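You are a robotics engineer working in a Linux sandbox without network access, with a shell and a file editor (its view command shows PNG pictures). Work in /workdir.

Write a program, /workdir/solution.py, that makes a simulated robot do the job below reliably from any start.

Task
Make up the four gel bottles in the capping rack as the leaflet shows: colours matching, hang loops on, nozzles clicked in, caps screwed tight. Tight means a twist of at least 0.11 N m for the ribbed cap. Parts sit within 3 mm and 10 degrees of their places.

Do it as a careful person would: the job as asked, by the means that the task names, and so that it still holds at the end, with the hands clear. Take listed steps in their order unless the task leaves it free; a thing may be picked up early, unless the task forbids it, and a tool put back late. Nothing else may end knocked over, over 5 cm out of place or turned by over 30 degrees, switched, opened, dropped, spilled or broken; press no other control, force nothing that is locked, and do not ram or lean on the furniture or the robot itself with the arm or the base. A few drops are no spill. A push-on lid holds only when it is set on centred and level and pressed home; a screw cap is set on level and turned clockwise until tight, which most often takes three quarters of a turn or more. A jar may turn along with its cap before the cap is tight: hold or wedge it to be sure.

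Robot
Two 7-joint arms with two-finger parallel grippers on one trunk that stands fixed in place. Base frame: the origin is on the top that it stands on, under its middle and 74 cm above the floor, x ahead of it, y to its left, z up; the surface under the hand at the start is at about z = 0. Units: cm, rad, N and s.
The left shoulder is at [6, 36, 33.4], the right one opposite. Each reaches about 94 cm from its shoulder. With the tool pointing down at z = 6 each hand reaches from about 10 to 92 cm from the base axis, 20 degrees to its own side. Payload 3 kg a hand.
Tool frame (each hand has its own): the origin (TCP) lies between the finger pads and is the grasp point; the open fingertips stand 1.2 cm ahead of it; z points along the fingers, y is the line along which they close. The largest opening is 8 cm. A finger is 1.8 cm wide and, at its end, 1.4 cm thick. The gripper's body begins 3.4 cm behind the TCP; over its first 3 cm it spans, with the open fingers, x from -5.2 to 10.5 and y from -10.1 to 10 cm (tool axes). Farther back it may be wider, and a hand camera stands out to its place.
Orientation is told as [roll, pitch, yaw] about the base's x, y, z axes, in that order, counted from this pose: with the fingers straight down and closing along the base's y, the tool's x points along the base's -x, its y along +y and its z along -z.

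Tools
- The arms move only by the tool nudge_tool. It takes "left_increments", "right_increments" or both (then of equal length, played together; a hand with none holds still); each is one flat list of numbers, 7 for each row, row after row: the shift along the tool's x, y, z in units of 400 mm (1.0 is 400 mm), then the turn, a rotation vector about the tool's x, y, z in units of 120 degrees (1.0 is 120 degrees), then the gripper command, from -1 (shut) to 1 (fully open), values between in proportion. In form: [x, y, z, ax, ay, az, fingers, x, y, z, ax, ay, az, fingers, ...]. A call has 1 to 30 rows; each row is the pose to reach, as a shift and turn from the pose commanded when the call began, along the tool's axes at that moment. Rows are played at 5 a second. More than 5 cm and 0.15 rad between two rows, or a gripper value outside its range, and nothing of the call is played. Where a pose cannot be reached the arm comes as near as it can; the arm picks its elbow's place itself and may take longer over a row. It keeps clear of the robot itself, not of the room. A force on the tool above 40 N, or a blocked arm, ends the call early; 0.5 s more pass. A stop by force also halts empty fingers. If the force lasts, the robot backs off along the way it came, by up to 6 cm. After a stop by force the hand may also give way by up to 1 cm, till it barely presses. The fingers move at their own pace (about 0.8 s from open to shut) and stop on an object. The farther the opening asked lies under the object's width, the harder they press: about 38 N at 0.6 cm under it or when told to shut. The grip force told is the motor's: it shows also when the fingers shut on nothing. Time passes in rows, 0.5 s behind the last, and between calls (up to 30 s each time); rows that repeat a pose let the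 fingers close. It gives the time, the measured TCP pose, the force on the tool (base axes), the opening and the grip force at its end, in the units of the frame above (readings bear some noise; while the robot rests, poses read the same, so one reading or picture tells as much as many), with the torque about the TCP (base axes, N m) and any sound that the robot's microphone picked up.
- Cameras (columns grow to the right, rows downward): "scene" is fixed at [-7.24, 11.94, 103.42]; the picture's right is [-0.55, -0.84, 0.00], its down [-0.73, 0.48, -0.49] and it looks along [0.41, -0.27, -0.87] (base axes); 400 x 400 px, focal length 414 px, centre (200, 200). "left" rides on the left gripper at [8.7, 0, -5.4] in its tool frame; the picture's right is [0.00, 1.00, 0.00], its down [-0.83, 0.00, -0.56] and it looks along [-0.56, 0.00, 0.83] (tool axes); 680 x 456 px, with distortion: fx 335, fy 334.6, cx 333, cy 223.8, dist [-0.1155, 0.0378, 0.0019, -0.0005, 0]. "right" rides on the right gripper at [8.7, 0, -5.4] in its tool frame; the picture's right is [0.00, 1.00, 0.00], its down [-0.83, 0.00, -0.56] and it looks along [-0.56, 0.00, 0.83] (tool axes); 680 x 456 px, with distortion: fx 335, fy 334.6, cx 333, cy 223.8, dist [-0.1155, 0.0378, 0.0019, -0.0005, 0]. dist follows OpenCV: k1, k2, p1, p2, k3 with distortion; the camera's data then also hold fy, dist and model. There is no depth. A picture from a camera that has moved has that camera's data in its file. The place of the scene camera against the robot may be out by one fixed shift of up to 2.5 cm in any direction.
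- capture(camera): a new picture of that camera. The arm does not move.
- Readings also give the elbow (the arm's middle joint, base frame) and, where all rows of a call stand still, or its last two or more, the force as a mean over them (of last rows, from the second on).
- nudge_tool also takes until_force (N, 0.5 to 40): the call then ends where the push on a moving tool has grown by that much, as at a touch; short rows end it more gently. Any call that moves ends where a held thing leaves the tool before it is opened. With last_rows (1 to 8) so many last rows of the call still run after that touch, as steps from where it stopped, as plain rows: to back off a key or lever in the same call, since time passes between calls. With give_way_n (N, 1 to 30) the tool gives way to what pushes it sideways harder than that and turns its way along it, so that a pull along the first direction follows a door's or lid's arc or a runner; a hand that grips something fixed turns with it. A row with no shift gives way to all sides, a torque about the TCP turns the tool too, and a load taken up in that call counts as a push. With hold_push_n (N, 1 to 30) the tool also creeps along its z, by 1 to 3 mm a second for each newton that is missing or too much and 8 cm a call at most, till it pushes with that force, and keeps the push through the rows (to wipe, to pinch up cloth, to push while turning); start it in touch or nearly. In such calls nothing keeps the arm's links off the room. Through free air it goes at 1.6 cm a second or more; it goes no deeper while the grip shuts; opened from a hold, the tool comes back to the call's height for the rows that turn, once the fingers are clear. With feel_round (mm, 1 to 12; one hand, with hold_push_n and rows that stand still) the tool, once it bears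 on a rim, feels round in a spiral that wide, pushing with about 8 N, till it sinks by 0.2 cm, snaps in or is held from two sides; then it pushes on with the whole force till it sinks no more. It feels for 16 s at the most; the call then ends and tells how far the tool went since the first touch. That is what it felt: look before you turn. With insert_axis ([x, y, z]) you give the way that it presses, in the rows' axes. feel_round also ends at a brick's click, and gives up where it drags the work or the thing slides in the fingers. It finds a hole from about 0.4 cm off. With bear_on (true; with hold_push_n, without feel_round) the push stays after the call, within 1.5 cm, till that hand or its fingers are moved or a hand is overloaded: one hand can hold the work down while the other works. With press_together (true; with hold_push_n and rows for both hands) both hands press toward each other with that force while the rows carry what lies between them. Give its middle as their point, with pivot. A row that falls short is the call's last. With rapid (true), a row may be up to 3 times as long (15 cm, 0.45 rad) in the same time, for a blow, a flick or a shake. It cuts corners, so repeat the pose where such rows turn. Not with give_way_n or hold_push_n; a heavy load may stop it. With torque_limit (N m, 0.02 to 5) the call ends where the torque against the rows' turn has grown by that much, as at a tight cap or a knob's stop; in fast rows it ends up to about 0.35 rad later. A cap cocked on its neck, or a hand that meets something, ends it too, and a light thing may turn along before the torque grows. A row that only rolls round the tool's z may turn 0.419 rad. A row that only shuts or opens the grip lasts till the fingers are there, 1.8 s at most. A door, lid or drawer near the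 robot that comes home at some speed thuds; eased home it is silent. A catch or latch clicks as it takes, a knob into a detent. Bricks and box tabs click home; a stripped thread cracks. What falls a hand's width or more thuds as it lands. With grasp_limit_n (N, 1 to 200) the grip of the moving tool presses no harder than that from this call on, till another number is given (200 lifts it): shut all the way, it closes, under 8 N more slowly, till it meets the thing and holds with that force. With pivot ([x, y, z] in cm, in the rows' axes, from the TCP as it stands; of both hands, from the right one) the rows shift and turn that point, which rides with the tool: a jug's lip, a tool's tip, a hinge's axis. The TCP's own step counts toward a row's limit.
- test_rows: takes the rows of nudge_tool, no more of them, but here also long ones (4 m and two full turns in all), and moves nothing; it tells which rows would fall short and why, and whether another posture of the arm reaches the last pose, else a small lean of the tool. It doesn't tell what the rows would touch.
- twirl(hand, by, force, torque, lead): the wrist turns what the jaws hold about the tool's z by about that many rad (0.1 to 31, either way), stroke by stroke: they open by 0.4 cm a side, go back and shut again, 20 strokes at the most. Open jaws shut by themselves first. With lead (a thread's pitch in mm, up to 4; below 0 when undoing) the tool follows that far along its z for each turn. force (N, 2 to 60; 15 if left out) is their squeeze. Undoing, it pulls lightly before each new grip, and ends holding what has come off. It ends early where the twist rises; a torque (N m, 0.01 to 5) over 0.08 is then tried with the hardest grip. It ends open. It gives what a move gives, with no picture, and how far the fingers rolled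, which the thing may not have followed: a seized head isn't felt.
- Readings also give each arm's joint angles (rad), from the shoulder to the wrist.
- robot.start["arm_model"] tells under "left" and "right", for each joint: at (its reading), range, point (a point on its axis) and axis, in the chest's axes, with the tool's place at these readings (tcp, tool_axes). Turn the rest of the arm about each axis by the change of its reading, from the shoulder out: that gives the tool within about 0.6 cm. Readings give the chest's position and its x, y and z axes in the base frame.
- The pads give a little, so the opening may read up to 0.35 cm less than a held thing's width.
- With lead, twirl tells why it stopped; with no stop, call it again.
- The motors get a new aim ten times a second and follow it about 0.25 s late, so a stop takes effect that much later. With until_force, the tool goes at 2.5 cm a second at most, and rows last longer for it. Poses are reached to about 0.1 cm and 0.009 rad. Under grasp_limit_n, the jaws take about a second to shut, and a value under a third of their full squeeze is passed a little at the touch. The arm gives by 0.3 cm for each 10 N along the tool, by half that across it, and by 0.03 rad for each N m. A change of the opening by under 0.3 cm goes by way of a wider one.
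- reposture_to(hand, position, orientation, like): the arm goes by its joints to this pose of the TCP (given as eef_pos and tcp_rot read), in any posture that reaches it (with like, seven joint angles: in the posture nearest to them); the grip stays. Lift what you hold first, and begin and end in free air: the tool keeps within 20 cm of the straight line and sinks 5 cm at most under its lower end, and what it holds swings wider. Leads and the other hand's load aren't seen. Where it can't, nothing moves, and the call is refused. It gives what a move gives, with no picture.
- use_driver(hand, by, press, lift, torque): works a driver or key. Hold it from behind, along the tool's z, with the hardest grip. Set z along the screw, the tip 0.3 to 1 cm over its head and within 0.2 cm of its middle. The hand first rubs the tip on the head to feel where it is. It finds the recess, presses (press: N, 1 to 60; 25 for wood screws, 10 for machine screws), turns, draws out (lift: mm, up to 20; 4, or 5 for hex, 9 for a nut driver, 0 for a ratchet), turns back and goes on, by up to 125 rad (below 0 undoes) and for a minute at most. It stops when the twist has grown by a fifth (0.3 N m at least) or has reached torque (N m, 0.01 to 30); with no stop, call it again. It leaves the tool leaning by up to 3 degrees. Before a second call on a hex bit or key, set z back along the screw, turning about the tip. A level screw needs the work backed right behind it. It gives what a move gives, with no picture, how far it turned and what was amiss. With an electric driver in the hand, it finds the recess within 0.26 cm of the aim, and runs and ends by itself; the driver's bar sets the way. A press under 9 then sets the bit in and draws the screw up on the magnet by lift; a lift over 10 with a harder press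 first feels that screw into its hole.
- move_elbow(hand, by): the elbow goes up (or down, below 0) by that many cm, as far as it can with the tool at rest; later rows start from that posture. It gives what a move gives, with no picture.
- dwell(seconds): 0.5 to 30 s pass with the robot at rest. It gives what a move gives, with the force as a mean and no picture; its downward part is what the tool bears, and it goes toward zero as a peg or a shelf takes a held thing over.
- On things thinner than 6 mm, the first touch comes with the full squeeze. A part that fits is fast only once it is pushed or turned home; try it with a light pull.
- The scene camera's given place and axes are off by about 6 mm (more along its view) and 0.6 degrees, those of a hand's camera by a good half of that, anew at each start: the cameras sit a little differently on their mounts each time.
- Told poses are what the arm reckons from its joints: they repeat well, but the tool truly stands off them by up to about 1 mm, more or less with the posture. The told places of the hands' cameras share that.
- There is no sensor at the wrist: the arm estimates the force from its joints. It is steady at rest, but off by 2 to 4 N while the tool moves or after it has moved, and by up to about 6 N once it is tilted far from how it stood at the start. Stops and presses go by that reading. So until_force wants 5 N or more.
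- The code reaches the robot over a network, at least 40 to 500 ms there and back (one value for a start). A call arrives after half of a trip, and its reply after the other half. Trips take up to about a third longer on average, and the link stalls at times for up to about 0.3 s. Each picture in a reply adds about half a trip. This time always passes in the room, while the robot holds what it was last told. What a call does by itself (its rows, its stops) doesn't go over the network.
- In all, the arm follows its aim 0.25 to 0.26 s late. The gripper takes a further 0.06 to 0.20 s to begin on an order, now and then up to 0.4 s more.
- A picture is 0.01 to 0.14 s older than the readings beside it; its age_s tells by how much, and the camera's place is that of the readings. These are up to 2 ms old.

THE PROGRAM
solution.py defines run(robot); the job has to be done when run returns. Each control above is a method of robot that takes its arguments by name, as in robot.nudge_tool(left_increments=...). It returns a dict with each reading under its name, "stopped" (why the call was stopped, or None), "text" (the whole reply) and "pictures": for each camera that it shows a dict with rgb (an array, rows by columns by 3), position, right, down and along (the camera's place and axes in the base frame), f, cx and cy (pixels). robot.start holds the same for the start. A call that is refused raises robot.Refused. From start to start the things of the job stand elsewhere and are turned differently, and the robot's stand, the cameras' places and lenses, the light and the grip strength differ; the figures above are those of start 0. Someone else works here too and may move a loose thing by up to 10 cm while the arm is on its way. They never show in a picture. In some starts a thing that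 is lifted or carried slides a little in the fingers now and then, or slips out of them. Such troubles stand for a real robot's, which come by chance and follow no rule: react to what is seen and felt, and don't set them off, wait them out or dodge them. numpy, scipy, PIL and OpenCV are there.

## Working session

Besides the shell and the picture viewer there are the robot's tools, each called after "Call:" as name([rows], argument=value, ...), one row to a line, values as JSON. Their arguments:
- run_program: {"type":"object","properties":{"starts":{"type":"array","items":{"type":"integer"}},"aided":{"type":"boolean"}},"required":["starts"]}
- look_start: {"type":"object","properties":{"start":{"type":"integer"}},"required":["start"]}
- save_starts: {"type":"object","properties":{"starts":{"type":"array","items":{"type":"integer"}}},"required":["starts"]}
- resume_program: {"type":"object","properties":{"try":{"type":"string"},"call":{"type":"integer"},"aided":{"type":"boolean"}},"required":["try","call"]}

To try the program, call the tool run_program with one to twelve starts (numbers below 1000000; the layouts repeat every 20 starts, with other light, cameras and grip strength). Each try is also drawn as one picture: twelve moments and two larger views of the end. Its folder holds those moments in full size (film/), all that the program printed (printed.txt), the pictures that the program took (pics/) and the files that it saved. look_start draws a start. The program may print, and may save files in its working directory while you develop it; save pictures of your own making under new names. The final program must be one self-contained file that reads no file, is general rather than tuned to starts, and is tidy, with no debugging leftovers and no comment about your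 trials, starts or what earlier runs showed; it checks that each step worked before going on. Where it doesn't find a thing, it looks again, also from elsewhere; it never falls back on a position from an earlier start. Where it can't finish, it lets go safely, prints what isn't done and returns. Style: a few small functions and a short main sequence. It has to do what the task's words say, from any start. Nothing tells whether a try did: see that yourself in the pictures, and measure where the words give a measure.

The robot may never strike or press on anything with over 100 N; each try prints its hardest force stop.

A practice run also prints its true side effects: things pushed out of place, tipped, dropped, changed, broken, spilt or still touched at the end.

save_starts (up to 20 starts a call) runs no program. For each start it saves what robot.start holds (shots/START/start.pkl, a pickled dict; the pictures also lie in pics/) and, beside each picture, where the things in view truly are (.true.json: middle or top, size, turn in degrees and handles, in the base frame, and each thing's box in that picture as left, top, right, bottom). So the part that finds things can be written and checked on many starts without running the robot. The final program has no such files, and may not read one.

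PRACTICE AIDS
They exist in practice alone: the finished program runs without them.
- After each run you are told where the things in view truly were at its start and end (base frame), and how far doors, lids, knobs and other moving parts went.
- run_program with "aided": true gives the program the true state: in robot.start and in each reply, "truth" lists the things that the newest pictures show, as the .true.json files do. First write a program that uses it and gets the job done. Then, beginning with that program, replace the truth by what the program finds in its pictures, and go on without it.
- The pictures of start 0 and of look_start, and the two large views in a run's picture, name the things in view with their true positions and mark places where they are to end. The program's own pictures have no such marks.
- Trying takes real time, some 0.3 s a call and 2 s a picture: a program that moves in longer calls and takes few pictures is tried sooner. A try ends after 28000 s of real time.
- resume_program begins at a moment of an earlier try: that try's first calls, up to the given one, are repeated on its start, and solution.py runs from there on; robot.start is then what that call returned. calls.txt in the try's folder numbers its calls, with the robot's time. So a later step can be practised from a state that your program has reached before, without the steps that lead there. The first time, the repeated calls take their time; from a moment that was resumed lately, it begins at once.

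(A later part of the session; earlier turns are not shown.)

```bash
cd /workdir; cat src/c_arm.py src/d_bench.py
```

```text
# ---------------------------------------------------------------- the arms

GRIP_FORCE = 32
HAND_BOXES = [((-2.5, -10.1, -11), (2.5, 10.1, -3.4)), ((-5.2, -1.7, -9), (0, 1.7, -4.3)),
              ((7, -1.8, -8.5), (10.6, 1.8, -3.6)), ((0, -2, -11), (10.6, 2, -6))]


class Arm:
    """One arm: its kinematics, its last readings and its plain moves."""

    def __init__(self, robot, side):
        self.robot, self.side, self.sign = robot, side, 1 if side == 'left' else -1
        model, chest = robot.start['arm_model'][side], shift(*robot.start['chest position'])
        chest[:3, :3] = np.transpose(robot.start['chest axes'])
        self.zero, self.limits = np.array(model['at']), np.array(model['range'])
        self.pivots = carry(chest, np.array(model['point']))
        self.axes = np.array(model['axis']) @ chest[:3, :3].T
        self.axes /= norm(self.axes, axis=1, keepdims=True)
        self.tip = chest @ shift(*model['tcp'])
        self.tip[:3, :3] = Rotation.from_matrix(chest[:3, :3] @ np.transpose(model['tool_axes'])).as_matrix()
        self.mount = np.zeros(6)    # correction of the camera's told pose
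        self.rack = None            # the rack's pose as this arm reckons it
        self.load = None            # points of the held part, in the tool frame
        self.fingers = 1.0
        self.note(robot.start)
        self.aim = self.tool

    def forward(self, joints):
        """The tool's pose, and a point on each joint's axis with its direction."""
        turns = Rotation.from_rotvec(self.axes * (joints - self.zero)[:, None]).as_matrix()
        pose, pivots, axes = np.eye(4), [], []
        for pivot, axis, rotation in zip(self.pivots, self.axes, turns):
            pivots.append(carry(pose, pivot))
            axes.append(pose[:3, :3] @ axis)
            pose[:3, 3] += pose[:3, :3] @ (pivot - rotation @ pivot)
            pose[:3, :3] = pose[:3, :3] @ rotation
        return pose @ self.tip, np.array(pivots), np.array(axes)

    def solve(self, tool, near=None, spare=0.0):
        """Joint angles for a pose, elbow up and inside their ranges with something to spare, or None."""
        out = carry(tool, np.array([0, 0, -20.6])) - self.pivots[1]
        if not 22 < norm(out) < 83:
            return None
        bearing = np.arctan2(out[1], out[0])
        roll = self.sign * (np.arctan2(-tool[0, 1], tool[1, 1]) - bearing)
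        middle = self.limits[6].mean()
        roll = (roll - middle + PI) % (2 * PI) + middle - PI
        joints = np.array([-self.sign * bearing, .3, 0, 2.1, 0, .8, roll] if near is None else near)
        for _ in range(20):
            pose, pivots, axes = self.forward(joints)
            error = np.r_[(tool - pose)[:3, 3] / 40, cv2.Rodrigues((tool @ inv(pose))[:3, :3])[0].ravel()]
            if norm(error) < 5e-4:
                room = min(*np.ptp(self.limits, axis=1) / 2 - abs(joints - self.limits.mean(1)) - .04,
                           joints[3] - .55, joints[5] - .2, 1.55 - abs(joints[4]))
                return joints if room > spare else None
            jacobian = np.vstack([np.cross(axes, pose[:3, 3] - pivots).T / 40, axes.T]) * (1, 1, 0, 1, 1, 1, 1)
            step = jacobian.T @ np.linalg.solve(jacobian @ jacobian.T + 1e-4 * np.eye(6), error)
            joints = joints + step * min(1, .6 / abs(step).max())
        return None

    def links(self, joints):
        """The tool's pose, and spheres (x, y, z, radius) round the links from the elbow on."""
        tool, pivots, axes = self.forward(joints)
        elbow, wrist, inward = pivots[3], pivots[5], -self.sign * axes[5]
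        return tool, np.array([[*centre, radius] for centre, radius in [
            (elbow + 4.5 * axes[3], 7.5), (elbow - 4.5 * axes[3], 7.5), (pivots[2], 7),
            (.7 * elbow + .3 * wrist, 7), (.35 * elbow + .65 * wrist + 6 * inward, 6.5),
            (wrist + 7 * inward, 6.5), (wrist, 6.5),
            (carry(tool, np.array([0, 0, -22])), 5.8), (carry(tool, np.array([0, 0, -14])), 5.3)]])

    def column(self):
        """Spheres round the upright foot of the arm."""
        return np.array([[*self.pivots[1][:2], z, 7.5] for z in range(0, 36, 5)])

    def body(self):
        """Spheres round the whole arm as it stands, for the other one to keep clear of."""
        tool, pivots, axes = self.forward(self.joints)
        upper = [[*pivots[1] + side * 5.5 * axes[1], 7.5] for side in (1, -1)] + [[*pivots[1:3].mean(0), 7.5]]
        hand = carry(tool, np.vstack([corners(*box) for box in HAND_BOXES + finger_boxes(self.gap)]))
        return np.vstack([self.column(), upper, self.links(self.joints)[1], np.c_[hand, np.full(len(hand), 2)]])

    def note(self, reply):
        self.reply = reply
        self.joints = np.array(reply[self.side + '_joint angles'], float)
        self.gap = reply[self.side + '_finger_gap']
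        self.tool = shift(*reply[self.side + '_eef_pos'])
        self.tool[:3, :3] = Rotation.from_euler('xyz', reply[self.side + '_tcp_rot']).as_matrix() @ TOOL_DOWN[:3, :3]

    def call(self, control, **arguments):
        """Use one of the robot's controls; returns why it stopped early, or ''."""
        try:
            self.note(getattr(self.robot, control)(**arguments))
        except self.robot.Refused as refusal:
            raise Trouble(f'the {self.side} arm refused a move: {refusal}') from None
        return self.reply['stopped'] or ''

    def swing(self, tool, joints):
        """Go to a pose by the joints, through free air."""
        angles = Rotation.from_matrix((tool @ TOOL_DOWN)[:3, :3]).as_euler('xyz')
        stopped = self.call('reposture_to', hand=self.side, position=tool[:3, 3].tolist(),
                            orientation=angles.tolist(), like=joints.tolist())
        self.aim = self.tool if stopped else tool
        if stopped:
            raise Trouble(stopped)

    def move(self, tool, step=2.5, turn_step=.12, rest=0, **stops):
        """Go straight to a pose; returns whether one of the asked stops ended the move."""
        def way_to(pose):
            return np.r_[(inv(self.aim) @ pose)[:3, 3] / 40, turn_of(inv(self.aim) @ pose) / np.radians(120)]

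        way = way_to(tool)
        count = np.ceil(max(norm(way[:3]) * 40 / step, norm(way[3:]) * np.radians(120) / turn_step))
        count = int(np.clip(count, 1, 30 - rest))
        rows = [[*way * min(k / count, 1), self.fingers] for k in range(1, count + rest + 1)]
        stopped = self.call('nudge_tool', **{self.side + '_increments': np.ravel(rows).tolist()}, **stops)
        if not stopped and norm((self.tool - tool)[:3, 3]) > .6:
            stopped = f'the {self.side} arm fell short of {tool[:3, 3].round(1)}'
        if 'line' in stopped:
            done = way * (way_to(self.tool) @ way) / (way @ way + 1e-12)
            self.aim = self.aim @ shift(*done[:3] * 40) @ turn(*done[3:] * np.radians(120))
        else:
            self.aim = self.tool if stopped else tool
        if stopped and not (stops and 'asked' in stopped):
            raise Trouble(stopped)
        return bool(stopped)

    def rise_to(self, z):
        if z > self.tool[2, 3] + .1:
            self.move(nudged(self.aim, z=z - self.aim[2, 3]))

    def open(self, gap):
        self.fingers, self.load = min(gap / 4 - 1, 1), None
        if abs(self.gap - gap) > .2:
            self.move(self.aim, rest=1)

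    def shut(self):
        self.fingers = -1.0
        self.move(self.aim, rest=1, grasp_limit_n=GRIP_FORCE)

    def look(self):
        return View(self.robot.capture(camera=self.side)['pictures'][self.side], self.tool, self.gap, self.mount)


# ---------------------------------------------------------------- the bench and the planning

LEAST_CLEARANCE = .25
FINGER_PLAY = 1.1
HOVER_Z = 12
HOOK_TILT = .5
HOME_YAWS = {BOTTLE: (PI / 2, -PI / 2), LOOP: (.07,)}    # the loop turns back a little with its cap


@dataclass(eq=False)
class Part:
    kind: Kind
    colour: str
    pose: np.ndarray = None     # None while it is held or not found
    done: bool = False
    failures: list = field(default_factory=list)    # plans that went wrong

    def __str__(self):
        return f'{self.colour} {self.kind.name}'

    def bodies(self):
        return [carry(self.pose, body) for body in self.kind.solids]


@dataclass
class Plan:
    part: Part
    arm: Arm
    grasp: np.ndarray           # the tool's pose in the part's frame
    width: float
    cost: float
    homing: bool                # the part goes home, not just to a better place on the mat
    goal: np.ndarray = None
    tilt: float = 0.0           # further lean of the tool that the work at the goal needs
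    gripped: np.ndarray = None  # the grasp as it was when the fingers closed


def box_distance(boxes, pose, spheres):
    """Least distance from boxes, given in the frame of a pose, to spheres."""
    centres = carry(inv(pose), spheres[:, :3])
    near = norm(centres, axis=1) < 22 + spheres[:, 3]
    low, high = np.array(boxes).transpose(1, 0, 2)[:, :, None]
    beyond = np.maximum(np.maximum(low - centres[near], centres[near] - high), 0)
    return (norm(beyond, axis=2) - spheres[near, 3]).min(initial=9)


class Bench:
    """What is known of the work place, and moves that keep clear of it."""

    def __init__(self, robot):
        self.arms = Arm(robot, 'right'), Arm(robot, 'left')
        self.parts = [Part(kind, colour) for kind in STEPS for colour in HUES]
        self.mat = None
        self.pockets = {}       # colour: y along the rack
        self.pegs = []
        self.active = self.arms[0]

    def other(self, arm):
        return self.arms[arm is self.arms[0]]

    def obstacles(self, arm, ignore=()):
        """Spheres for the robot's other members, and points for all that stands on the mat."""
        points = [body[::2] for part in self.parts if part.pose is not None and part not in ignore
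                  for body in part.bodies()]
        points += [carry(peg, lathe((0, 1.1), (.8, .7))[::4]) for peg in self.pegs
                   if all(part.pose is None or norm((part.pose - peg)[:2, 3]) > 1 for part in ignore)]
        rack = arm.rack if arm.rack is not None else self.other(arm).rack
        if rack is not None:
            grid = product(np.linspace(-.5, .5, 8) * RACK_SIZE[0], np.linspace(-.5, .5, 36) * RACK_SIZE[1], [0])
            points.append(carry(rack, np.array(list(grid))))
        points = np.vstack(points + [np.zeros((0, 3))])
        trunk = [(0, 0, 2, 5.3), (3.5, 0, 10, 3.5)] + [(0, 0, z, 2.5) for z in range(8, 100, 4)]
        members = np.vstack([trunk, arm.column(), self.other(arm).body()]) + (0, 0, 0, .7)
        return np.vstack([members, np.c_[points, np.zeros(len(points))]])

    def room_distance(self, points):
        """Distance to the side wall, the back wall, the leaflet that leans on it and the shelf above."""
        x, y, z = (points - ((30.9, -6.6, 0) if self.mat is None else (*self.mat[:2, 3], 0))).T
        return np.min([59.5 - y, 37.5 - x, .58 * z - .815 * (x - 18.2),
                       np.hypot(np.maximum(15 - x, 0), np.maximum(73 - z, 0))], 0)

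    def hand_clearance(self, tool, gap, obstacles, load=None):
        boxes = HAND_BOXES + finger_boxes(gap) + ([] if load is None else [(load.min(0), load.max(0))])
        outer = carry(tool, np.vstack([corners(*box) for box in HAND_BOXES]))
        return min(box_distance(boxes, tool, obstacles), self.room_distance(outer).min(), outer[:, 2].min() - MAT_Z)

    def link_clearance(self, spheres, obstacles):
        apart = norm(spheres[:, None, :3] - obstacles[:, :3], axis=2) - spheres[:, 3:] - obstacles[:, 3]
        return min(apart.min(), (self.room_distance(spheres[:, :3]) - spheres[:, 3]).min() - 1)

    def reaches(self, arm, tool, obstacles):
        """Whether the arm can come straight down to this pose from the hover height."""
        joints = None
        for z in np.linspace(0, max(HOVER_Z + 5 - tool[2, 3], 0), 3):
            joints = arm.solve(nudged(tool, z=z), joints, spare=.04)
            if joints is None or self.link_clearance(arm.links(joints)[1], obstacles) < 0:
                return False
        return True

    def travel(self, arm, tool):
        """Take an arm to a pose in free air, by way of other points if need be."""
        obstacles = self.obstacles(arm)
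        hubs = [shift(x, y * arm.sign, z) @ TOOL_DOWN for x, y, z in ((44, 31, 32), (41, 10, 25), (35, -8, 22))]
        poses = [arm.tool, tool, nudged(arm.tool, z=5 * (arm.tool[2, 3] < 30)), nudged(tool, z=5), nudged(tool, 5, 0, 3)] + hubs
        postures = [arm.joints] + [arm.solve(pose) for pose in poses[1:]]

        def clearance(joints):
            pose, spheres = arm.links(joints)
            return min(self.hand_clearance(pose, arm.gap, obstacles, arm.load), self.link_clearance(spheres, obstacles))

        @cache
        def clear(a, b):
            if postures[a] is None or postures[b] is None:
                return False
            least = min([.8] + [clearance(postures[end]) - .15 for end in {a, b} & {0, 1}])
            count = 2 + int(max(abs(postures[b] - postures[a]) * (35, 35, 20, 25, 10, 10, 6)))
            return (a == 0 or least > -1) and all(
                clearance(joints) >= least for joints in np.linspace(postures[a], postures[b], count))

        for via in chain(*(permutations(range(2, len(poses)), count) for count in range(4))):
            if postures[1] is not None and clearance(postures[1]) > -1 and all(map(clear, (0, *via), (*via, 1))):
                for stop in (*via, 1):
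                    arm.swing(poses[stop], postures[stop])
                return
        raise Trouble(f'the {arm.side} arm has no clear way to {tool[:3, 3].round(1)}')

    def parking(self, arm):
        return shift(32, 35 * arm.sign, 53) @ turn(z=-arm.sign * PI / 2) @ TOOL_DOWN

    def park(self, arm):
        if norm((arm.tool - self.parking(arm))[:3, 3]) > 2:
            self.travel(arm, self.parking(arm))

    def engage(self, arm):
        """One arm works at a time; the other waits out of the way."""
        self.park(self.other(arm))
        self.active = arm
        return arm

    def obstacles_when_engaged(self, arm, ignore):
        other = self.other(arm)
        joints, other.joints = other.joints, other.solve(self.parking(other))
        obstacles = self.obstacles(arm, ignore)
        other.joints = joints
        return obstacles

    def descent_clearance(self, tool, width, obstacles):
        return min(self.hand_clearance(nudged(tool, z=z), width + FINGER_PLAY, obstacles) for z in (0, 2.5, 5, 9))

    def grasps(self, part):
        """Ways to hold a part that stands upright, as (cost, grasp, width)."""
        kind = part.kind
        if kind is BOTTLE:
            sides = [(k * PI / 2, kind.widths[k % 2], 2.5 * (k % 2)) for k in range(4)]
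        elif kind is LOOP:
            sides = [(k * PI + off, kind.widths[0], 3 * abs(off)) for k in (0, 1) for off in np.arange(-3, 4) * .15]
        else:
            sides = [(k * PI / 12, kind.widths[0], 0) for k in range(24)]
        for (yaw, width, cost), lean in product(sides, (0, .15, -.15, .3, -.3, .45, -.45, .6, .75)):
            z = max(kind.grip_z, MAT_Z + 1.27 - part.pose[2, 3]) + 1.2 * (np.cos(lean) - 1) + .6 * abs(np.sin(lean))
            yield cost + 12 * abs(lean), turn(z=yaw) @ shift(z=z) @ turn(y=lean) @ TOOL_DOWN, width

    def home(self, part, arm):
        return arm.rack @ shift(0, self.pockets[part.colour], part.kind.home_z - RACK_Z)

    def homes(self, part, arm, grasp):
        """The poses that a part may have at home, each with a tilt of the tool."""
        place = self.home(part, arm)
        yaws = np.array([0, 6, 1, 5, 7, 11, 2, 4, 8, 10, 3, 9]) * PI / 6 - yaw_of(grasp)
        tilts = {LOOP: sorted((-HOOK_TILT, HOOK_TILT), key=lambda tilt: abs(lean_of(grasp) + tilt + .05)),
                 CAP: [-lean_of(grasp)]}.get(part.kind, [0])
        return [(place @ turn(z=yaw), tilt) for yaw, tilt in product(HOME_YAWS.get(part.kind, yaws), tilts)]

    def free_places(self, part):
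        """Poses on the mat with room around them, where both arms reach well."""
        places = np.array(list(product(np.arange(-12, 13, 3), np.arange(-30, 31, 3)))) + self.mat[:2, 3]
        room = norm(places[:, None] - self.obstacles(self.active, [part])[:, :2], axis=2).min(1)
        order = np.argsort(norm(places - (42, 0), axis=1) / 10 - np.minimum(room, 8))
        return [(shift(*place, MAT_Z) @ turn(z=k * PI / 4), 0) for place in places[order[:6]] for k in range(8)]

    def find_goal(self, plan, goals, obstacles):
        """Give the plan the first of these goals that its grasp suits; returns whether there is one."""
        for goal, tilt in goals:
            tools = [goal @ plan.grasp] + [nudged(goal, z=1) @ plan.grasp @ turn(y=tilt)] * bool(tilt)
            if all(self.descent_clearance(tool, plan.width, obstacles) > LEAST_CLEARANCE and
                   self.reaches(plan.arm, tool, obstacles) for tool in tools):
                plan.goal, plan.tilt = goal, tilt
                return True
        return False

    def stack_under(self, part):
        return [other for other in self.parts if other.colour == part.colour and other.done and other is not part]

    def plan(self, part, homing):
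        """The best arm and grasp that both pick the part up and bring it to a goal, or None."""
        plans, around = [], {}
        for arm in self.arms:
            around[arm] = [self.obstacles_when_engaged(arm, [part] + more)
                           for more in ([], self.stack_under(part) * homing)]
            reach = norm(part.pose[:2, 3] - arm.pivots[1, :2])
            for cost, grasp, width in self.grasps(part):
                cost += (arm is not self.active) + max(reach - 66, 0) / 4
                cost += sum(1 + 3 * (norm((failed.grasp - grasp)[:3, :3]) < .5)
                            for failed in part.failures if failed.arm is arm)
                plans.append(Plan(part, arm, grasp, width, cost, homing))
        best, places = None, [] if homing else self.free_places(part)
        for plan in sorted(plans, key=lambda plan: plan.cost):
            if best and plan.cost >= best.cost:
                break
            tool, (at_start, at_goal) = part.pose @ plan.grasp, around[plan.arm]
            room = self.descent_clearance(tool, plan.width, at_start)
            plan.cost += 5 * max(1 - room, 0)
            if room > LEAST_CLEARANCE and not (best and plan.cost >= best.cost) and \
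                    self.reaches(plan.arm, tool, at_start) and \
                    self.find_goal(plan, places or self.homes(part, plan.arm, plan.grasp), at_goal):
                best = plan
        return best

    def gets_hemmed_in(self, part):
        """Whether the part will be out of reach once the others of its step and before stand in the rack."""
        later = copy(self)
        later.parts = [part] + [
            Part(other.kind, other.colour, self.home(other, self.active) @ turn(z=HOME_YAWS.get(other.kind, [0])[0]), True)
            for other in self.parts if other is not part and STEPS.index(other.kind) <= STEPS.index(part.kind)]
        return not (later.plan(part, homing=True) or later.plan(part, homing=False))

    def choose(self, parts):
        """The easiest part to bring home; failing that, one to move to a better place or out of the way."""
        loose = [part for part in self.parts if part.pose is not None and not part.done]
        parts = [part for part in parts if part in loose]
        near = [[other for other in loose if other not in parts and
                 any(norm((other.pose - part.pose)[:2, 3]) < reach for part in parts)] for reach in (5, 12)]
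        for group, homing in ((parts, True), (parts, False), (near[0], False), (near[1], False)):
            plans = list(filter(None, (self.plan(part, homing) for part in group)))
            if plans:
                return min(plans, key=lambda plan: plan.cost)
        raise Trouble('no part of this step can be reached')
```

```bash
cd /workdir; cat src/e_job.py; cat solution.py dev.py devtrace.py
```

```text
# ---------------------------------------------------------------- finding things

def racked_bodies(bench):
    return [body for part in bench.parts if part.done for body in part.bodies()]


def of_the_mat(bench, view):
    """The view, segmented, without the rack and what stands in it."""
    rack = carry(bench.arms[0].rack, corners((-3.7, -13.8, MAT_Z - RACK_Z), (3.7, 13.8, 0)))
    return view.without([rack] + racked_bodies(bench)).segment(bench.mat)


def rests(part):
    """The ways in which a part may rest on the mat."""
    return [shift(z=PEG_Z)] * (part.kind is LOOP) + [shift(z=MAT_Z)]


def spot(bench, part, views):
    """Where the views show a part on the mat, apart from the others, or None."""
    others = [other for other in bench.parts if other is not part and other.pose is not None]
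    taken = np.array([body.mean(0) for other in others for body in other.bodies()]).reshape(-1, 3)

    def allowed(pose):
        return np.all(abs(carry(inv(bench.mat), pose[:3, 3])[:2]) < np.add(MAT_SIZE, 3) / 2) and \
            np.all(norm(taken[:, :2] - pose[:2, 3], axis=1) > 1.7)

    pose, value = locate(views, part.kind, part.colour, rests(part), allowed)
    return pose if value > .25 else None


def from_above(x, y):
    """The tool pose from which the camera looks straight down on a place."""
    return shift(x, y, 41) @ turn(y=CAMERA_LEAN) @ TOOL_DOWN @ shift(*-CAMERA_AT)


def calibrate(bench, arm, rack):
    """Find how this arm's camera sits and where it sees the rack; returns the views taken."""
    views, obstacles = [], bench.obstacles(arm)
    for x, y, z, yaw in ((0, -6, 17, 0), (2, 0, 12, .7), (2, 0, 17, 1.6), (0, 6, 14, PI)):
        poses = [nudged(rack @ shift(x, (y - away) * arm.sign, z - RACK_Z), yaw=-yaw * arm.sign) @ TOOL_DOWN
                 for away in (0, 4, 8, 12)]
        bench.travel(arm, next((pose for pose in poses if bench.reaches(arm, pose, obstacles)), poses[-1]))
        views.append(arm.look())
    arm.rack, arm.mount, share = fit_mount(views, rack)
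    if share < .6:
        raise Trouble(f'the {arm.side} camera does not see the rack clearly')
    return views


def read_patches(bench, rack, views):
    """Which pocket has which colour; returns the rack's pose with the patches on its -x side."""
    views = [view.without([]).segment(bench.mat) for view in views]
    pockets = {}
    for y in POCKETS_Y:
        patch = carry(rack, corners((PATCH_X - .3, y - 1, 0), (PATCH_X + .3, y + 1, 0)))[None]
        votes = {colour: sum(view.sample(np.float32(view.colours[colour]), view.project(patch)).sum() for view in views)
                 for colour in HUES}
        pockets[max(votes, key=votes.get)] = y
    if len(pockets) < len(POCKETS_Y):
        raise Trouble('the colour patches of the rack cannot be told apart')
    return pockets


def get_bearings(bench):
    """Find the mat, the rack and the parts, and calibrate both cameras."""
    right, left = bench.arms
    bench.engage(right)
    views = []
    for y in (-24, 4):
        bench.travel(right, from_above(37, y))
        views.append(right.look())
    rack = find_rectangle(views, RACK_SIZE, RACK_Z, 1, np.arange(-.6, .61, .1))
    bench.mat = find_rectangle(views, MAT_SIZE, MAT_Z, -1, [0])
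    if rack is None or bench.mat is None:
        raise Trouble('the rack on its mat is not in view')
    rack = nudged(fit_rack(views, rack, (6, 4, 2))[0])
    rack[2, 3] = RACK_Z
    close = calibrate(bench, right, rack)
    for view in views:
        view.remount(right.mount)
    bench.mat = find_rectangle(views, MAT_SIZE, MAT_Z, -1, [0])
    bench.pockets = read_patches(bench, right.rack, views + close)
    close += calibrate(bench, bench.engage(left), right.rack)
    for y in (8, 28):
        bench.travel(left, from_above(*bench.mat[:2, 3] + (3, y)))
        views.append(left.look())
    search(bench, [of_the_mat(bench, view) for view in views])


def lookouts(bench):
    """Tool poses from which to search the mat: from above, then lower and from both sides."""
    x, y = bench.mat[:2, 3]
    yield from (from_above(x + 3, y + along) for along in (0, 25, -25))
    for along, yaw in product((27, 9, -9, -27), (0, PI)):
        yield shift(x + 3 - 6 * np.cos(yaw), y + along, 24) @ turn(z=yaw) @ TOOL_DOWN


def search(bench, views=(), wanted=None):
    """Look from one place after another until the missing parts are found."""
    views, places = list(views), lookouts(bench)
    while True:
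        missing = [part for part in wanted or bench.parts if part.pose is None]
        for part in sorted(missing, key=lambda part: part.kind is NOZZLE) if len(views) > 1 else ():
            part.pose = spot(bench, part, views)
        place = next(places, None)
        if place is None or all(part.pose is not None for part in missing):
            return
        for arm in (bench.active, bench.other(bench.active)):
            if bench.reaches(arm, place, bench.obstacles_when_engaged(arm, ())):
                bench.travel(bench.engage(arm), place)
                views.append(of_the_mat(bench, arm.look()))
                break


def refresh(bench, view):
    """Follow loose parts that this view shows to have been moved."""
    for part in bench.parts:
        if not part.done:
            here = -1 if part.pose is None else agreement(view, part.kind, part.colour, part.pose)
            if here < .3:
                pose = spot(bench, part, [view])
                if pose is not None or here < -.3:
                    part.pose = pose


# ---------------------------------------------------------------- handling a part

def vantage(bench, plan):
    """A pose like the grasp, but higher and aside, so that the camera looks steeply down on the part."""
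    part, obstacles = plan.part, bench.obstacles(plan.arm)
    tool = at_height(part.pose @ plan.grasp, HOVER_Z + .5)
    for slant in (.22, .34):
        slant = max(slant, lean_of(tool))
        camera, ray = carry(tool, CAMERA_AT), tool[:3, :3] @ (-np.sin(slant), 0, np.cos(slant))
        offset = carry(part.pose, part.kind.middle) - camera
        pose = nudged(tool, *offset - ray * offset[2] / ray[2])
        if bench.reaches(plan.arm, pose, obstacles) and bench.hand_clearance(pose, plan.arm.gap, obstacles) > .8:
            return pose
    return tool


def still_there(bench, plan, views):
    """Take a look; returns whether the part is about where it was thought, with room for the fingers."""
    part, expected = plan.part, plan.part.pose
    views.append(of_the_mat(bench, plan.arm.look()))
    if len(views) > 1 and agreement(views[-1], part.kind, part.colour, expected) < .3:
        part.pose = spot(bench, part, views)
    refresh(bench, views[-1])
    return part.pose is not None and np.all(abs(part.pose - expected)[:3, 3] < (1.5, 1.5, .1)) and \
        bench.descent_clearance(part.pose @ plan.grasp, plan.width, bench.obstacles(plan.arm, [part])) > 0


def sight(bench, plan):
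    """Measure the part's pose from above and come down close over it; returns whether the plan still holds."""
    arm, part, views = plan.arm, plan.part, []
    arm.open(plan.width + FINGER_PLAY)
    bench.travel(arm, vantage(bench, plan))
    if not still_there(bench, plan, views):
        return False
    pose, share = refine(views[0], part.kind, part.pose)
    if share < .4 or agreement(views[0], part.kind, part.colour, pose) < .25:
        part.pose = None
        return False
    part.pose = pose
    arm.move(at_height(pose @ plan.grasp, HOVER_Z))
    arm.move(at_height(pose @ plan.grasp, carry(pose, part.kind.points)[:, 2].max() + 2.3))
    return still_there(bench, plan, views) and norm((part.pose - pose)[:3, 3]) < .01


def pick_up(bench, plan):
    """Grip the part and lift it."""
    arm, part = plan.arm, plan.part
    if arm.move(part.pose @ plan.grasp, step=.5, until_force=8):
        raise Trouble(f'the fingers met something on the way to the {part}')
    arm.shut()
    if abs(arm.gap - plan.width + .1) > .35:
        raise Trouble(f'the fingers did not close on the {part}')
    if part.pose[2, 3] > MAT_Z + .4 and part.kind is LOOP:
        bench.pegs.append(part.pose)
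    held = inv(arm.tool) @ part.pose
    plan.grasp = plan.gripped = inv(shift(y=-held[1, 3]) @ held)
    part.pose, arm.load = None, carry(inv(plan.grasp), part.kind.points)
    arm.rise_to(HOVER_Z + plan.grasp[2, 3])


def regard(bench, plan):
    """Look how the part sits in the fingers now, and bring the plan's grasp up to date."""
    arm, part = plan.arm, plan.part
    if abs(arm.gap - plan.width + .1) > .3:
        raise Trouble(f'the {part} has rolled over in the fingers')
    if part.kind is not BOTTLE:
        view = arm.look().segment(bench.mat)
        pose, share = fit_held(view, part.kind, part.colour, view.tool @ inv(plan.gripped))
        if share > .35:
            plan.grasp = inv(pose) @ view.tool
    tipped = abs(lean_of(plan.grasp) - lean_of(plan.gripped))
    if tipped > .1 and plan.homing and (tipped > .4 or not bench.find_goal(
            plan, [(plan.goal, plan.tilt)], bench.obstacles(arm, bench.stack_under(part)))):
        raise Trouble(f'the {part} has tipped in the fingers')


def way_in(plan, home):
    """The part's poses from above its place on; a loop is hooked over the neck aslant, then laid level."""
    kind = plan.part.kind
    if kind is not LOOP:
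        return [at_height(home, kind.entry_z + z) for z in (1, .25)]
    hinge = np.r_[(home @ plan.grasp)[:2, 1], 0] * np.sign(plan.tilt)
    low_side = np.cross(hinge, (0, 0, 1))
    edge = home[:3, 3] + .87 * low_side
    return [shift(*edge + out * low_side + (0, 0, kind.entry_z - kind.home_z + z)) @
            turn(*hinge * tilt) @ shift(*-edge) @ home
            for tilt, out, z in ((HOOK_TILT, .4, .8), (HOOK_TILT, .4, -.33), (HOOK_TILT, -.25, -.33),
                                 (0, -.2, -.45), (0, 0, -.7))]


def try_home(bench, plan, home):
    """One guarded try at putting the held part in this pose; returns whether it went home."""
    arm, kind = plan.arm, plan.part.kind
    first, *further = way_in(plan, home)
    arm.rise_to((first @ plan.grasp)[2, 3] - .3)
    arm.move(first @ plan.grasp)
    regard(bench, plan)
    gap = arm.gap
    if any(arm.move(pose @ plan.grasp, step=.2, until_force=8) for pose in further):
        return False
    arm.move(nudged(home, z=-.5) @ plan.grasp, step=.15 if kind is NOZZLE else .25, until_force=7)
    short = (arm.tool - home @ plan.grasp)[2, 3]
    if kind is not NOZZLE:
        return abs(arm.gap - gap) < .12 and short < {BOTTLE: 1, LOOP: .8, CAP: .35}[kind]
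    if 'snap' not in arm.reply['text'] and short < .55:
        arm.move(nudged(home, z=-.9) @ plan.grasp, step=.1, until_force=12)
    return 'snap' in arm.reply['text']


def insert(bench, plan):
    """Bring the held part home, feeling round for its place if need be."""
    arm, part = plan.arm, plan.part
    view = arm.look().without(racked_bodies(bench) + [carry(arm.tool, arm.load)])
    rack, share = fit_rack([view], arm.rack)
    home = (rack @ inv(arm.rack) if share > .5 else np.eye(4)) @ plan.goal
    across = (home @ plan.grasp)[:2, 1]
    for x, y in ((0, 0), (1, 0), (-1, 0), (0, 1), (0, -1), (2, 0), (-2, 0), (1, 1), (-1, -1), (1, -1), (-1, 1)):
        pose = nudged(home, *.14 * (x * across[::-1] * (1, -1) + y * across))
        if try_home(bench, plan, pose):
            part.pose, part.done = pose, True
            return
    raise Trouble(f'the {part} does not go home')


def tighten(plan):
    arm, part = plan.arm, plan.part
    if abs(lean_of(arm.tool)) > .05:
        arm.open(plan.width + FINGER_PLAY)
        arm.move(nudged(part.pose, z=CAP.grip_z) @ turn(z=yaw_of(plan.grasp) + PI) @ TOOL_DOWN)
    for _ in range(3):
        stopped = arm.call('twirl', hand=arm.side, by=16, force=20, torque=.2, lead=2.5)
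        arm.aim, arm.fingers, arm.load = arm.tool, arm.gap / 4 - 1, None
        if 'torque' in stopped:
            return
    raise Trouble(f'the {part} does not get tight')


def deliver(bench, plan):
    """Take the held part to its goal and let go of it there."""
    arm, part = plan.arm, plan.part
    bench.travel(arm, at_height(plan.goal, HOVER_Z) @ plan.grasp)
    if plan.homing:
        insert(bench, plan)
        if part.kind is CAP:
            tighten(plan)
    else:
        arm.move(nudged(plan.goal, z=1.5) @ plan.grasp)
        arm.move(nudged(plan.goal, z=-.3) @ plan.grasp, step=.25, until_force=6)
        part.pose = plan.goal
    arm.open(plan.width + FINGER_PLAY)
    arm.rise_to(HOVER_Z + 2)
    check(plan, arm.look())


def check(plan, view):
    pass


def recover(bench, plan):
    """Set down what the hand still holds, and get clear."""
    arm = plan.arm
    plan.part.failures.append(plan)
    if arm.load is not None and arm.gap > .2:
        arm.rise_to(HOVER_Z + plan.grasp[2, 3])
        plan.homing, plan.gripped = False, plan.grasp
        if bench.find_goal(plan, bench.free_places(plan.part), bench.obstacles(arm)):
            deliver(bench, plan)
    arm.open(plan.width + FINGER_PLAY)
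    arm.rise_to(HOVER_Z + 2)


def handle(bench, plan):
    """Carry out one plan; after a mishap the part is left for another try."""
    bench.engage(plan.arm)
    try:
        if sight(bench, plan):
            pick_up(bench, plan)
            deliver(bench, plan)
        plan.arm.rise_to(HOVER_Z)
    except Trouble as trouble:
        print(f'The {plan.part} needs another try: {trouble}')
        recover(bench, plan)


def clear_the_rack(bench):
    """Move aside the parts that stand so near the rack that the bottles would shut them in."""
    for part in bench.parts * 3:
        if part.pose is not None and part.kind is not BOTTLE and abs(part.pose - bench.active.rack)[0, 3] < 12 and \
                bench.gets_hemmed_in(part) and (plan := bench.plan(part, homing=False)):
            handle(bench, plan)


def do_step(bench, kind):
    """Bring the four parts of one kind home."""
    for _ in range(16):
        parts = [part for part in bench.parts if part.kind is kind and not part.done]
        if not parts:
            return
        search(bench, wanted=parts)
        handle(bench, bench.choose(parts))
    raise Trouble(f'not every {kind.name} is in its place')


def run(robot):
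    bench = Bench(robot)
    try:
        get_bearings(bench)
        clear_the_rack(bench)
        for kind in STEPS:
            do_step(bench, kind)
    except Trouble as trouble:
        print('Giving up:', trouble)
    for arm in bench.arms:
        bench.park(arm)
    print('Not done:', ', '.join(str(part) for part in bench.parts if not part.done) or 'nothing')
import sys; sys.path.insert(0,'/workdir')
import importlib, job, dev, devtrace
def run(robot):
    importlib.reload(job); importlib.reload(dev); importlib.reload(devtrace)
    dev.main(job, devtrace, robot)
"""Development harness: logging proxy around the robot and tracing of job functions."""
import sys, time, pickle, traceback, functools
import numpy as np
np.set_printoptions(precision=2, suppress=True, linewidth=200)
class Proxy:
    def __init__(s, robot):
        s._r=robot; s.start=robot.start; s.Refused=robot.Refused; s.n=0; s.t=0; s.truth=robot.start.get('truth'); s.pics=0
    def __getattr__(s, name):
        f=getattr(s._r,name)
        def g(**kw):
            s.n+=1
            try: r=f(**kw)
            except s.Refused as e:
                print(f'  #{s.n} {name} REFUSED {e}'); raise
            s.t=r.get('time',s.t)
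            if r.get('truth') is not None: s.truth=r['truth']
            if name=='capture':
                print(f'  #{s.n} capture {kw["camera"]}'); return r
            h=kw.get('hand') or ('left' if 'left_increments' in kw else 'right')
            ex={k:v for k,v in kw.items() if k not in('hand','left_increments','right_increments','position','orientation','like')}
            txt=r.get('text',''); heard=[l for l in txt.split('\n') if 'heard' in l or 'leant' in l]
            if h+'_eef_pos' in r:
                print(f'  #{s.n} t{s.t:.1f} {name[:6]} {h[0]} {r[h+"_eef_pos"]} rot{r[h+"_tcp_rot"]} F{r[h+"_force"]} gap {r[h+"_finger_gap"]} {ex or ""} {"STOP "+r["stopped"][:90] if r["stopped"] else ""} {heard or ""}')
            return r
        return g
def trace(job,name,fmt,owner=None):
    owner=owner or job; f=getattr(owner,name)
    @functools.wraps(f)
    def g(*a,**k):
        t=time.process_time(); r=f(*a,**k)
        m=fmt(r,*a,**k)
        if m: print(f'{name} ({time.process_time()-t:.1f}s): {m}')
        return r
    setattr(owner,name,g)
def P(job,pose):
    if pose is None: return 'None'
    return f'{pose[:3,3]} yaw {np.degrees(job.yaw_of(pose)):.1f} zz {pose[2,2]:.3f}'
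def near(px,pose,kind=None):
    if not px.truth or pose is None: return ''
    ts=[t for t in px.truth if 'centre' in t and (kind is None or kind.name.split()[-1] in t['name'])]
    if not ts: return ''
    t=min(ts,key=lambda t:np.linalg.norm(np.array(t['centre'][:2])-pose[:2,3]))
    return f' | true {t["name"]} {t["centre"]} yaw {t.get("yaw")} {t.get("size")}'
def main(job,devtrace,robot):
    import builtins
    log=open('log.txt','w',buffering=1); real=builtins.print
    def lp(*a,**k): real(*a,**k,file=log)
    def both(*a,**k): real(*a,**k); lp(*a,**k)
    globals()['print']=lp; devtrace.print=lp; job.print=both
    px=Proxy(robot); px.store=[]; devtrace.install(job,px)
    try: job.run(px)
    except Exception:
        lp(traceback.format_exc()); real(traceback.format_exc()[-600:])
    finally: pickle.dump(px.store,open('store.pkl','wb'))
from dev import *
def install(job,px):
    p=lambda x:P(job,x)
    trace(job,'refine',lambda r,view,kind,pose:f'{kind.name} {p(r[0])} share {r[1]:.2f}'+near(px,r[0],kind))
    trace(job,'fit_rack',lambda r,views,rack,*a:f'{p(r[0])} d{(r[0]-rack)[:3,3]} share {r[1]:.2f}')
    trace(job,'fit_mount',lambda r,*a:f'{p(r[0])} mount {r[1][:3]} {np.degrees(r[1][3:])} share {r[2]:.2f}')
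    def fh(r,view,kind,colour,pose):
        d=job.inv(pose)@r[0]
        return f'{kind.name} d {d[:3,3]} rot {np.degrees(job.turn_of(d)).round()} share {r[1]:.2f} pose {p(r[0])}'+near(px,r[0],kind)
    trace(job,'fit_held',fh)
    oldmove=job.Arm.move
    def move(s,tool,*a,**k):
        try: return oldmove(s,tool,*a,**k)
        finally:
            e=(s.tool-tool)[:3,3]
            print(f'      lag {e}'+(' TEXT '+s.reply['text'][:300].replace(chr(10),' / ') if np.linalg.norm(e)>.6 and not s.reply['stopped'] else ''))
            px.store.append(('move',px.n,dict(side=s.side,target=tool,tool=s.tool,kw=k,stopped=s.reply['stopped'])))
    job.Arm.move=move
    trace(job,'spot',lambda r,bench,part,views:f'{part} {p(r)}' if r is not None else '')
    trace(job,'choose',lambda r,bench,parts:f'=== {r.part} {r.arm.side} cost {r.cost:.1f} lean {np.degrees(job.lean_of(r.grasp)):.0f} homing {r.homing} tilt {r.tilt:.2f}',job.Bench)
    trace(job,'sight',lambda r,bench,plan:f'{plan.part} {r}')
    trace(job,'try_home',lambda r,bench,plan,home:f'{plan.part} {r} at {p(home)}'+near(px,home,plan.part.kind))
    def vd(v): return dict(pic=v.pic,tool=v.tool,camera=v.camera,gap=v.gap,mount=v.mount,truth=v.truth)
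    old=job.View.__init__
    def init(s,picture,tool,gap,mount):
        old(s,picture,tool,gap,mount); s.pic=picture; s.gap=gap; s.mount=mount; s.truth=px.truth; s.n=px.n
    job.View.__init__=init
    def keep(name,fn):
        f=getattr(job,name)
        def g(*a,**k):
            r=f(*a,**k); px.store.append((name,px.n,fn(r,*a,**k))); return r
        setattr(job,name,g)
    keep('fit_held',lambda r,view,kind,colour,pose:dict(view=vd(view),kind=kind.name,colour=colour,pose=pose,r=r))
    keep('try_home',lambda r,bench,plan,home:dict(ok=r,kind=plan.part.kind.name,home=home,goal=plan.goal,grasp=plan.grasp,gripped=plan.gripped,side=plan.arm.side,tilt=plan.tilt))
    keep('fit_rack',lambda r,views,rack,*a:dict(view=dict(vd(views[0]),shown=views[0].shown>0),rack=rack,r=r))
    keep('refine',lambda r,view,kind,pose:dict(view=vd(view),kind=kind.name,pose=pose,r=r))
    keep('check',lambda r,plan,view:dict(view=vd(view),kind=plan.part.kind.name,colour=plan.part.colour,pose=plan.part.pose,homing=plan.homing))
```

```bash
cd /workdir; ls runs | tail -12; cat tmp/lg.py; cat tmp/ov.py; cat tmp/ovh.py; cat tmp/th.py; du -sh runs; df -h . | tail -1; nproc
```

```text
023_start3
023_start4
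023_start8
023_start9
024_start11
024_start13
024_start18
024_start19
024_start2
024_start4
024_start8
024_start9
import sys,re
run,pat=sys.argv[1],sys.argv[2]; before=int(sys.argv[3]); after=int(sys.argv[4]); k=int(sys.argv[5]) if len(sys.argv)>5 else 0
L=[]
for l in open(f'/workdir/runs/{run}/log.txt'):
    l=l.rstrip()
    if ' capture ' in l: continue
    if l.strip().startswith('lag'):
        if 'STOP' not in L[-1]: L[-1]+=' '+re.sub(r' +',' ',l.strip())[:(330 if 'TEXT' in l and '-t' in sys.argv else 24)]
        continue
    l=re.sub(r'STOP stopped in row (\d+) \(\w+ hand\): the force on the tool chan[^\[]*',r'STOP\1 ',l)
    l=re.sub(r'STOP stopped[^:]*: (.{0,32})[^\[]*',r'STOP \1 ',l)
    l=re.sub(r' t\d+\.\d | ?nudge_| ?\([\d.]+s\)|\[[\d.]+, [\d.]+, [\d.]+\]$|\{[^}]*\}',' ',l)
    l=re.sub(r'rot\[([^,]*), ([^,]*), ([^,]*)\]',lambda m:'r[%.2f %.2f %.2f]'%tuple(map(float,m.groups())),l)
    l=l.replace('true ','').replace('dropper ','').replace('ribbed ','').replace('hang ','').replace(',','').replace(' zz 1.000','')
    L.append(re.sub(r' +',' ',l).strip())
i=[i for i,l in enumerate(L) if re.search(pat,l)][k]
print('\n'.join(L[max(i-before,0):i+after+1]))
import sys,pickle; sys.path.insert(0,'/workdir')
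from job import *
np.set_printoptions(precision=2,suppress=True,linewidth=200)
KIND={k.name:k for k in STEPS}
def mkview(d):
    v=View(d['pic'],d['tool'],d['gap'],d['mount']); return v
def store(run): return pickle.load(open(f'/workdir/runs/{run}/store.pkl','rb'))
def crop(v,centre,half=70,scale=3,draw=(),label='',gain=None):
    c=v.project(np.array(centre)); x0,y0=int(c[0]-half),int(c[1]-half)
    M=np.array([[scale,0,-x0*scale+(scale-1)/2],[0,scale,-y0*scale+(scale-1)/2]],float)
    im=v.image if gain is None else np.clip(v.image*gain,0,255)
    im=cv2.warpAffine(im.astype(np.uint8)[:,:,::-1].copy(),M,(2*half*scale,2*half*scale),flags=cv2.INTER_CUBIC)
    for pts,col in draw:
        for p in v.project(pts):
            cv2.circle(im,tuple(np.round((M@np.r_[p,1])*4).astype(int)),3,col,-1,cv2.LINE_AA,2)
    cv2.putText(im,label,(3,14),0,.45,(255,255,0),1)
    return im
def grid(ims,n,name):
    h,w=ims[0].shape[:2]; ims=ims+[np.zeros_like(ims[0])]*(-len(ims)%n)
    cv2.imwrite(name,np.vstack([np.hstack(ims[i:i+n]) for i in range(0,len(ims),n)]))
if __name__=='__main__':
    ims=[]
    for name,n,d in store(sys.argv[1]):
        if name=='in_hand' and sys.argv[2] in d['kind']:
            v=mkview(d['view']); k=KIND[d['kind']]; pose=v.tool@inv(d['grasp'])
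            ims.append(crop(v,carry(pose,np.vstack(k.solids).mean(0)),int(sys.argv[3]),int(sys.argv[4]),[(carry(pose,part_edges(k,v,pose)[0])[::2],(0,0,255))],f'{n} {d["colour"]}'))
    grid(ims,4,'a.png')
from ov import *
# usage: ovh.py kind half scale run:from:to ...
ims=[]
for spec in sys.argv[4:]:
  run,a,b=spec.split(':')
  for name,n,d in store(run):
    if name=='fit_held' and sys.argv[1] in d['kind'] and int(a)<=n<=int(b):
        v=mkview(d['view']); k=KIND[d['kind']]; pose=d['pose']
        ims.append(crop(v,carry(pose,k.middle),int(sys.argv[2]),int(sys.argv[3]),[(carry(pose,part_edges(k,v,pose)[0])[::3],(0,0,255))],f'{run[-2:]} {n}'))
grid(ims[:20],5,'a.png')
from ov import *
import glob,time,os,job; job.RGB=not os.environ.get('NORGB')
def colour_of(v,k,pose):
    return max(HUES,key=lambda c:agreement(v,k,c,pose))
def mat_of(run):
    s=int(run.split('start')[1])%20
    from data import data,truth,rackpos
    rk=rackpos(truth(data(s))); return shift(rk[0]+5.5,rk[1],.6)
if __name__=='__main__':
  ims=[]; E=[]
  for run in sorted(glob.glob('/workdir/runs/'+sys.argv[2]+'*')):
    run=run.split('/')[-1]; mat=mat_of(run)
    for name,n,d in store(run):
      if name=='fit_held' and sys.argv[1] in d['kind'] and d['pose'][2,3]>3:
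        vd=dict(d['view']); v=mkview(vd).segment(mat); k=KIND[d['kind']]; pose=d['pose']; c=d.get('colour') or colour_of(v,k,pose)
        t0=time.time(); r,share,val=fit_held(v,k,c,pose); dt=time.time()-t0
        ts=[t for t in d['view']['truth'] if 'centre' in t and k.name.split()[-1] in t['name']]
        mid=carry(r,k.middle); mid0=carry(pose,k.middle)
        if not ts: continue
        t=min(ts,key=lambda t:norm(np.array(t['centre'])-mid)); e=mid-t['centre']; e0=mid0-t['centre']
        ey=(np.degrees(yaw_of(r))-t['yaw'])*(k is LOOP)
        E.append(np.r_[e,ey,e0,val[0],np.degrees(val[3])]); ag=agreement(v,k,c,r)
        if len(sys.argv)>3 and (share<float(sys.argv[3]) or abs(e).max()>.2 or abs(ey)>3): 
            print(run[-7:],n,f'val {val[:3]} {np.degrees(val[3:]).round()} sh {share:.2f} ag {ag:.2f} err {e} yaw {ey:.1f} | before {e0} {dt:.2f}s')
            ims.append(crop(v,mid,60,2,[(carry(r,part_edges(k,v,r)[0])[::3],(0,0,255))],f'{run[-2:]} {n}'))
  E=np.array(E); print(len(E),'median',np.median(E,0),'mad',1.48*np.median(abs(E-np.median(E,0)),0))
  if ims: grid(ims[:20],5,'a.png')
2.7G	runs
/dev/vda        252G  4.1G   78G   5% /
2
```

```bash
cd /workdir; for d in runs/*024*; do echo $d; ls $d | head -20; done 2>/dev/null | head -40; cat shots/0/pics/*scene*.true.json 2>/dev/null | head -c 1500; ls shots/0 shots/0/pics
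```

```text
runs/024_start11
calls.txt
film
film.png
log.txt
pics
printed.txt
solution.py
store.pkl
runs/024_start13
calls.txt
film
film.png
log.txt
pics
printed.txt
solution.py
store.pkl
runs/024_start18
calls.txt
film
film.png
log.txt
pics
printed.txt
solution.py
store.pkl
runs/024_start19
calls.txt
film
film.png
log.txt
pics
printed.txt
solution.py
store.pkl
runs/024_start2
calls.txt
film
film.png
{"time_s": 0.0, "things": [{"name": "open mint bottle", "centre": [40.9, 8.4, 4.0], "size": [3.7, 2.7, 6.8], "yaw": -59.0, "tilt": 0, "foot_top_z": [0.6, 7.4], "box": [98, 235, 115, 255]}, {"name": "hang loop", "centre": [30.7, -34.1, 1.6], "size": [4.0, 2.4, 0.4], "yaw": 0.0, "tilt": 0, "foot_top_z": [1.4, 1.8], "box": [256, 191, 268, 203]}, {"name": "open lemon bottle", "centre": [20.0, 22.3, 4.0], "size": [3.7, 2.7, 6.8], "yaw": 7.0, "tilt": 0, "foot_top_z": [0.6, 7.4], "box": [85, 337, 105, 358]}, {"name": "hang loop", "centre": [37.2, -34.1, 1.6], "size": [4.0, 2.4, 0.4], "yaw": 0.0, "tilt": 0, "foot_top_z": [1.4, 1.8], "box": [242, 175, 254, 186]}, {"name": "open rose bottle", "centre": [36.4, 30.1, 4.0], "size": [3.7, 2.7, 6.8], "yaw": 171.0, "tilt": 0, "foot_top_z": [0.6, 7.4], "box": [24, 296, 44, 317]}, {"name": "hang loop", "centre": [36.2, -27.1, 1.6], "size": [4.0, 2.4, 0.4], "yaw": 0.0, "tilt": 0, "foot_top_z": [1.4, 1.8], "box": [224, 189, 236, 201]}, {"name": "open lavender bottle", "centre": [38.3, 25.1, 4.0], "size": [3.7, 2.7, 6.8], "yaw": 96.0, "tilt": 0, "foot_top_z": [0.6, 7.4], "box": [39, 278, 62, 299]}, {"name": "hang loop", "centre": [29.7, -27.1, 1.6], "size": [4.0, 2.4, 0.4], "yaw": 0.0, "tilt": 0, "foot_top_z": [1.4, 1.8], "box": [238, 206, 250, 219]}, {"name": "dropper nozzle", "centre": [40.8, -12.0, 1.6], "size": [1.5, 1.5, 2.0], "yaw": -146.0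, "tilt": 0, "foot_top_z": [0.6, 2.6], "box": [172, 206, 178, 212]}, {"name": "ribbed cap", "centre": [shots/0:
pics
start.pkl

shots/0/pics:
000_left.json
000_left.png
000_left.true.json
000_right.json
000_right.png
000_right.true.json
000_scene.json
000_scene.png
000_scene.true.json
```

```bash
cd /workdir; for s in 2 4 8 9 11 13 18 19; do echo "== $s: $(grep -c '  #' runs/024_start$s/log.txt) calls"; cut -c1-170 runs/024_start$s/printed.txt | head -14; done
```

```text
== 2: 378 calls
The purple nozzle needs another try: stopped in row 1 (left hand): the force on the tool passed its limit at 40 N (the readings are from after the stop); the commanded po
Not done: nothing
== 4: 381 calls
The pink hang loop needs another try: the left arm fell short of [ 30.4 -10.1   8.1]
The pink cap needs another try: stopped (right hand): the held thing left the tool; the commanded pose is now the measured one
Giving up: not every cap is in its place
Not done: green cap, yellow cap, pink cap, purple cap
== 8: 341 calls
The green bottle needs another try: stopped in row 5 (right hand): the held thing left the tool; the commanded pose is now the measured one
The yellow nozzle needs another try: stopped in row 5 (right hand): the held thing left the tool; the commanded pose is now the measured one
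The green nozzle needs another try: stopped (right hand): the held thing left the tool; the commanded pose is now the measured one
The green nozzle needs another try: the green nozzle has tipped in the fingers
The green nozzle needs another try: the green nozzle has tipped in the fingers
The green nozzle needs another try: the green nozzle has tipped in the fingers
Giving up: stopped (left hand): the held thing left the tool; the commanded pose is now the measured one
Not done: green nozzle, yellow nozzle, green cap, yellow cap, pink cap, purple cap
== 9: 468 calls
The purple hang loop needs another try: the left arm fell short of [ 30.6 -16.5   8. ]
The yellow hang loop needs another try: the yellow hang loop has tipped in the fingers
The yellow cap needs another try: the left arm fell short of [ 24.3 -36.    3.2]
Not done: nothing
== 11: 228 calls
The green nozzle needs another try: the green nozzle has tipped in the fingers
Giving up: stopped in row 4 (right hand): the force on the tool passed its limit at 44 N (the readings are from after the stop); the commanded pose is now the measured on
Not done: green nozzle, yellow nozzle, purple nozzle, green cap, yellow cap, pink cap, purple cap
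== 13: 391 calls
The purple cap needs another try: the left arm fell short of [ 23.9 -27.5   5.8]
The purple cap needs another try: the left arm fell short of [ 23.9 -27.5   5.8]
Not done: nothing
== 18: 380 calls
The purple nozzle needs another try: stopped (right hand): the held thing left the tool; the commanded pose is now the measured one
Not done: nothing
== 19: 446 calls
The pink bottle needs another try: the pink bottle does not go home
The purple hang loop needs another try: the left arm fell short of [25.4 -1.3  8.2]
The yellow nozzle needs another try: the right arm refused a move: it found no way there; nothing moved
Not done: nothing
```

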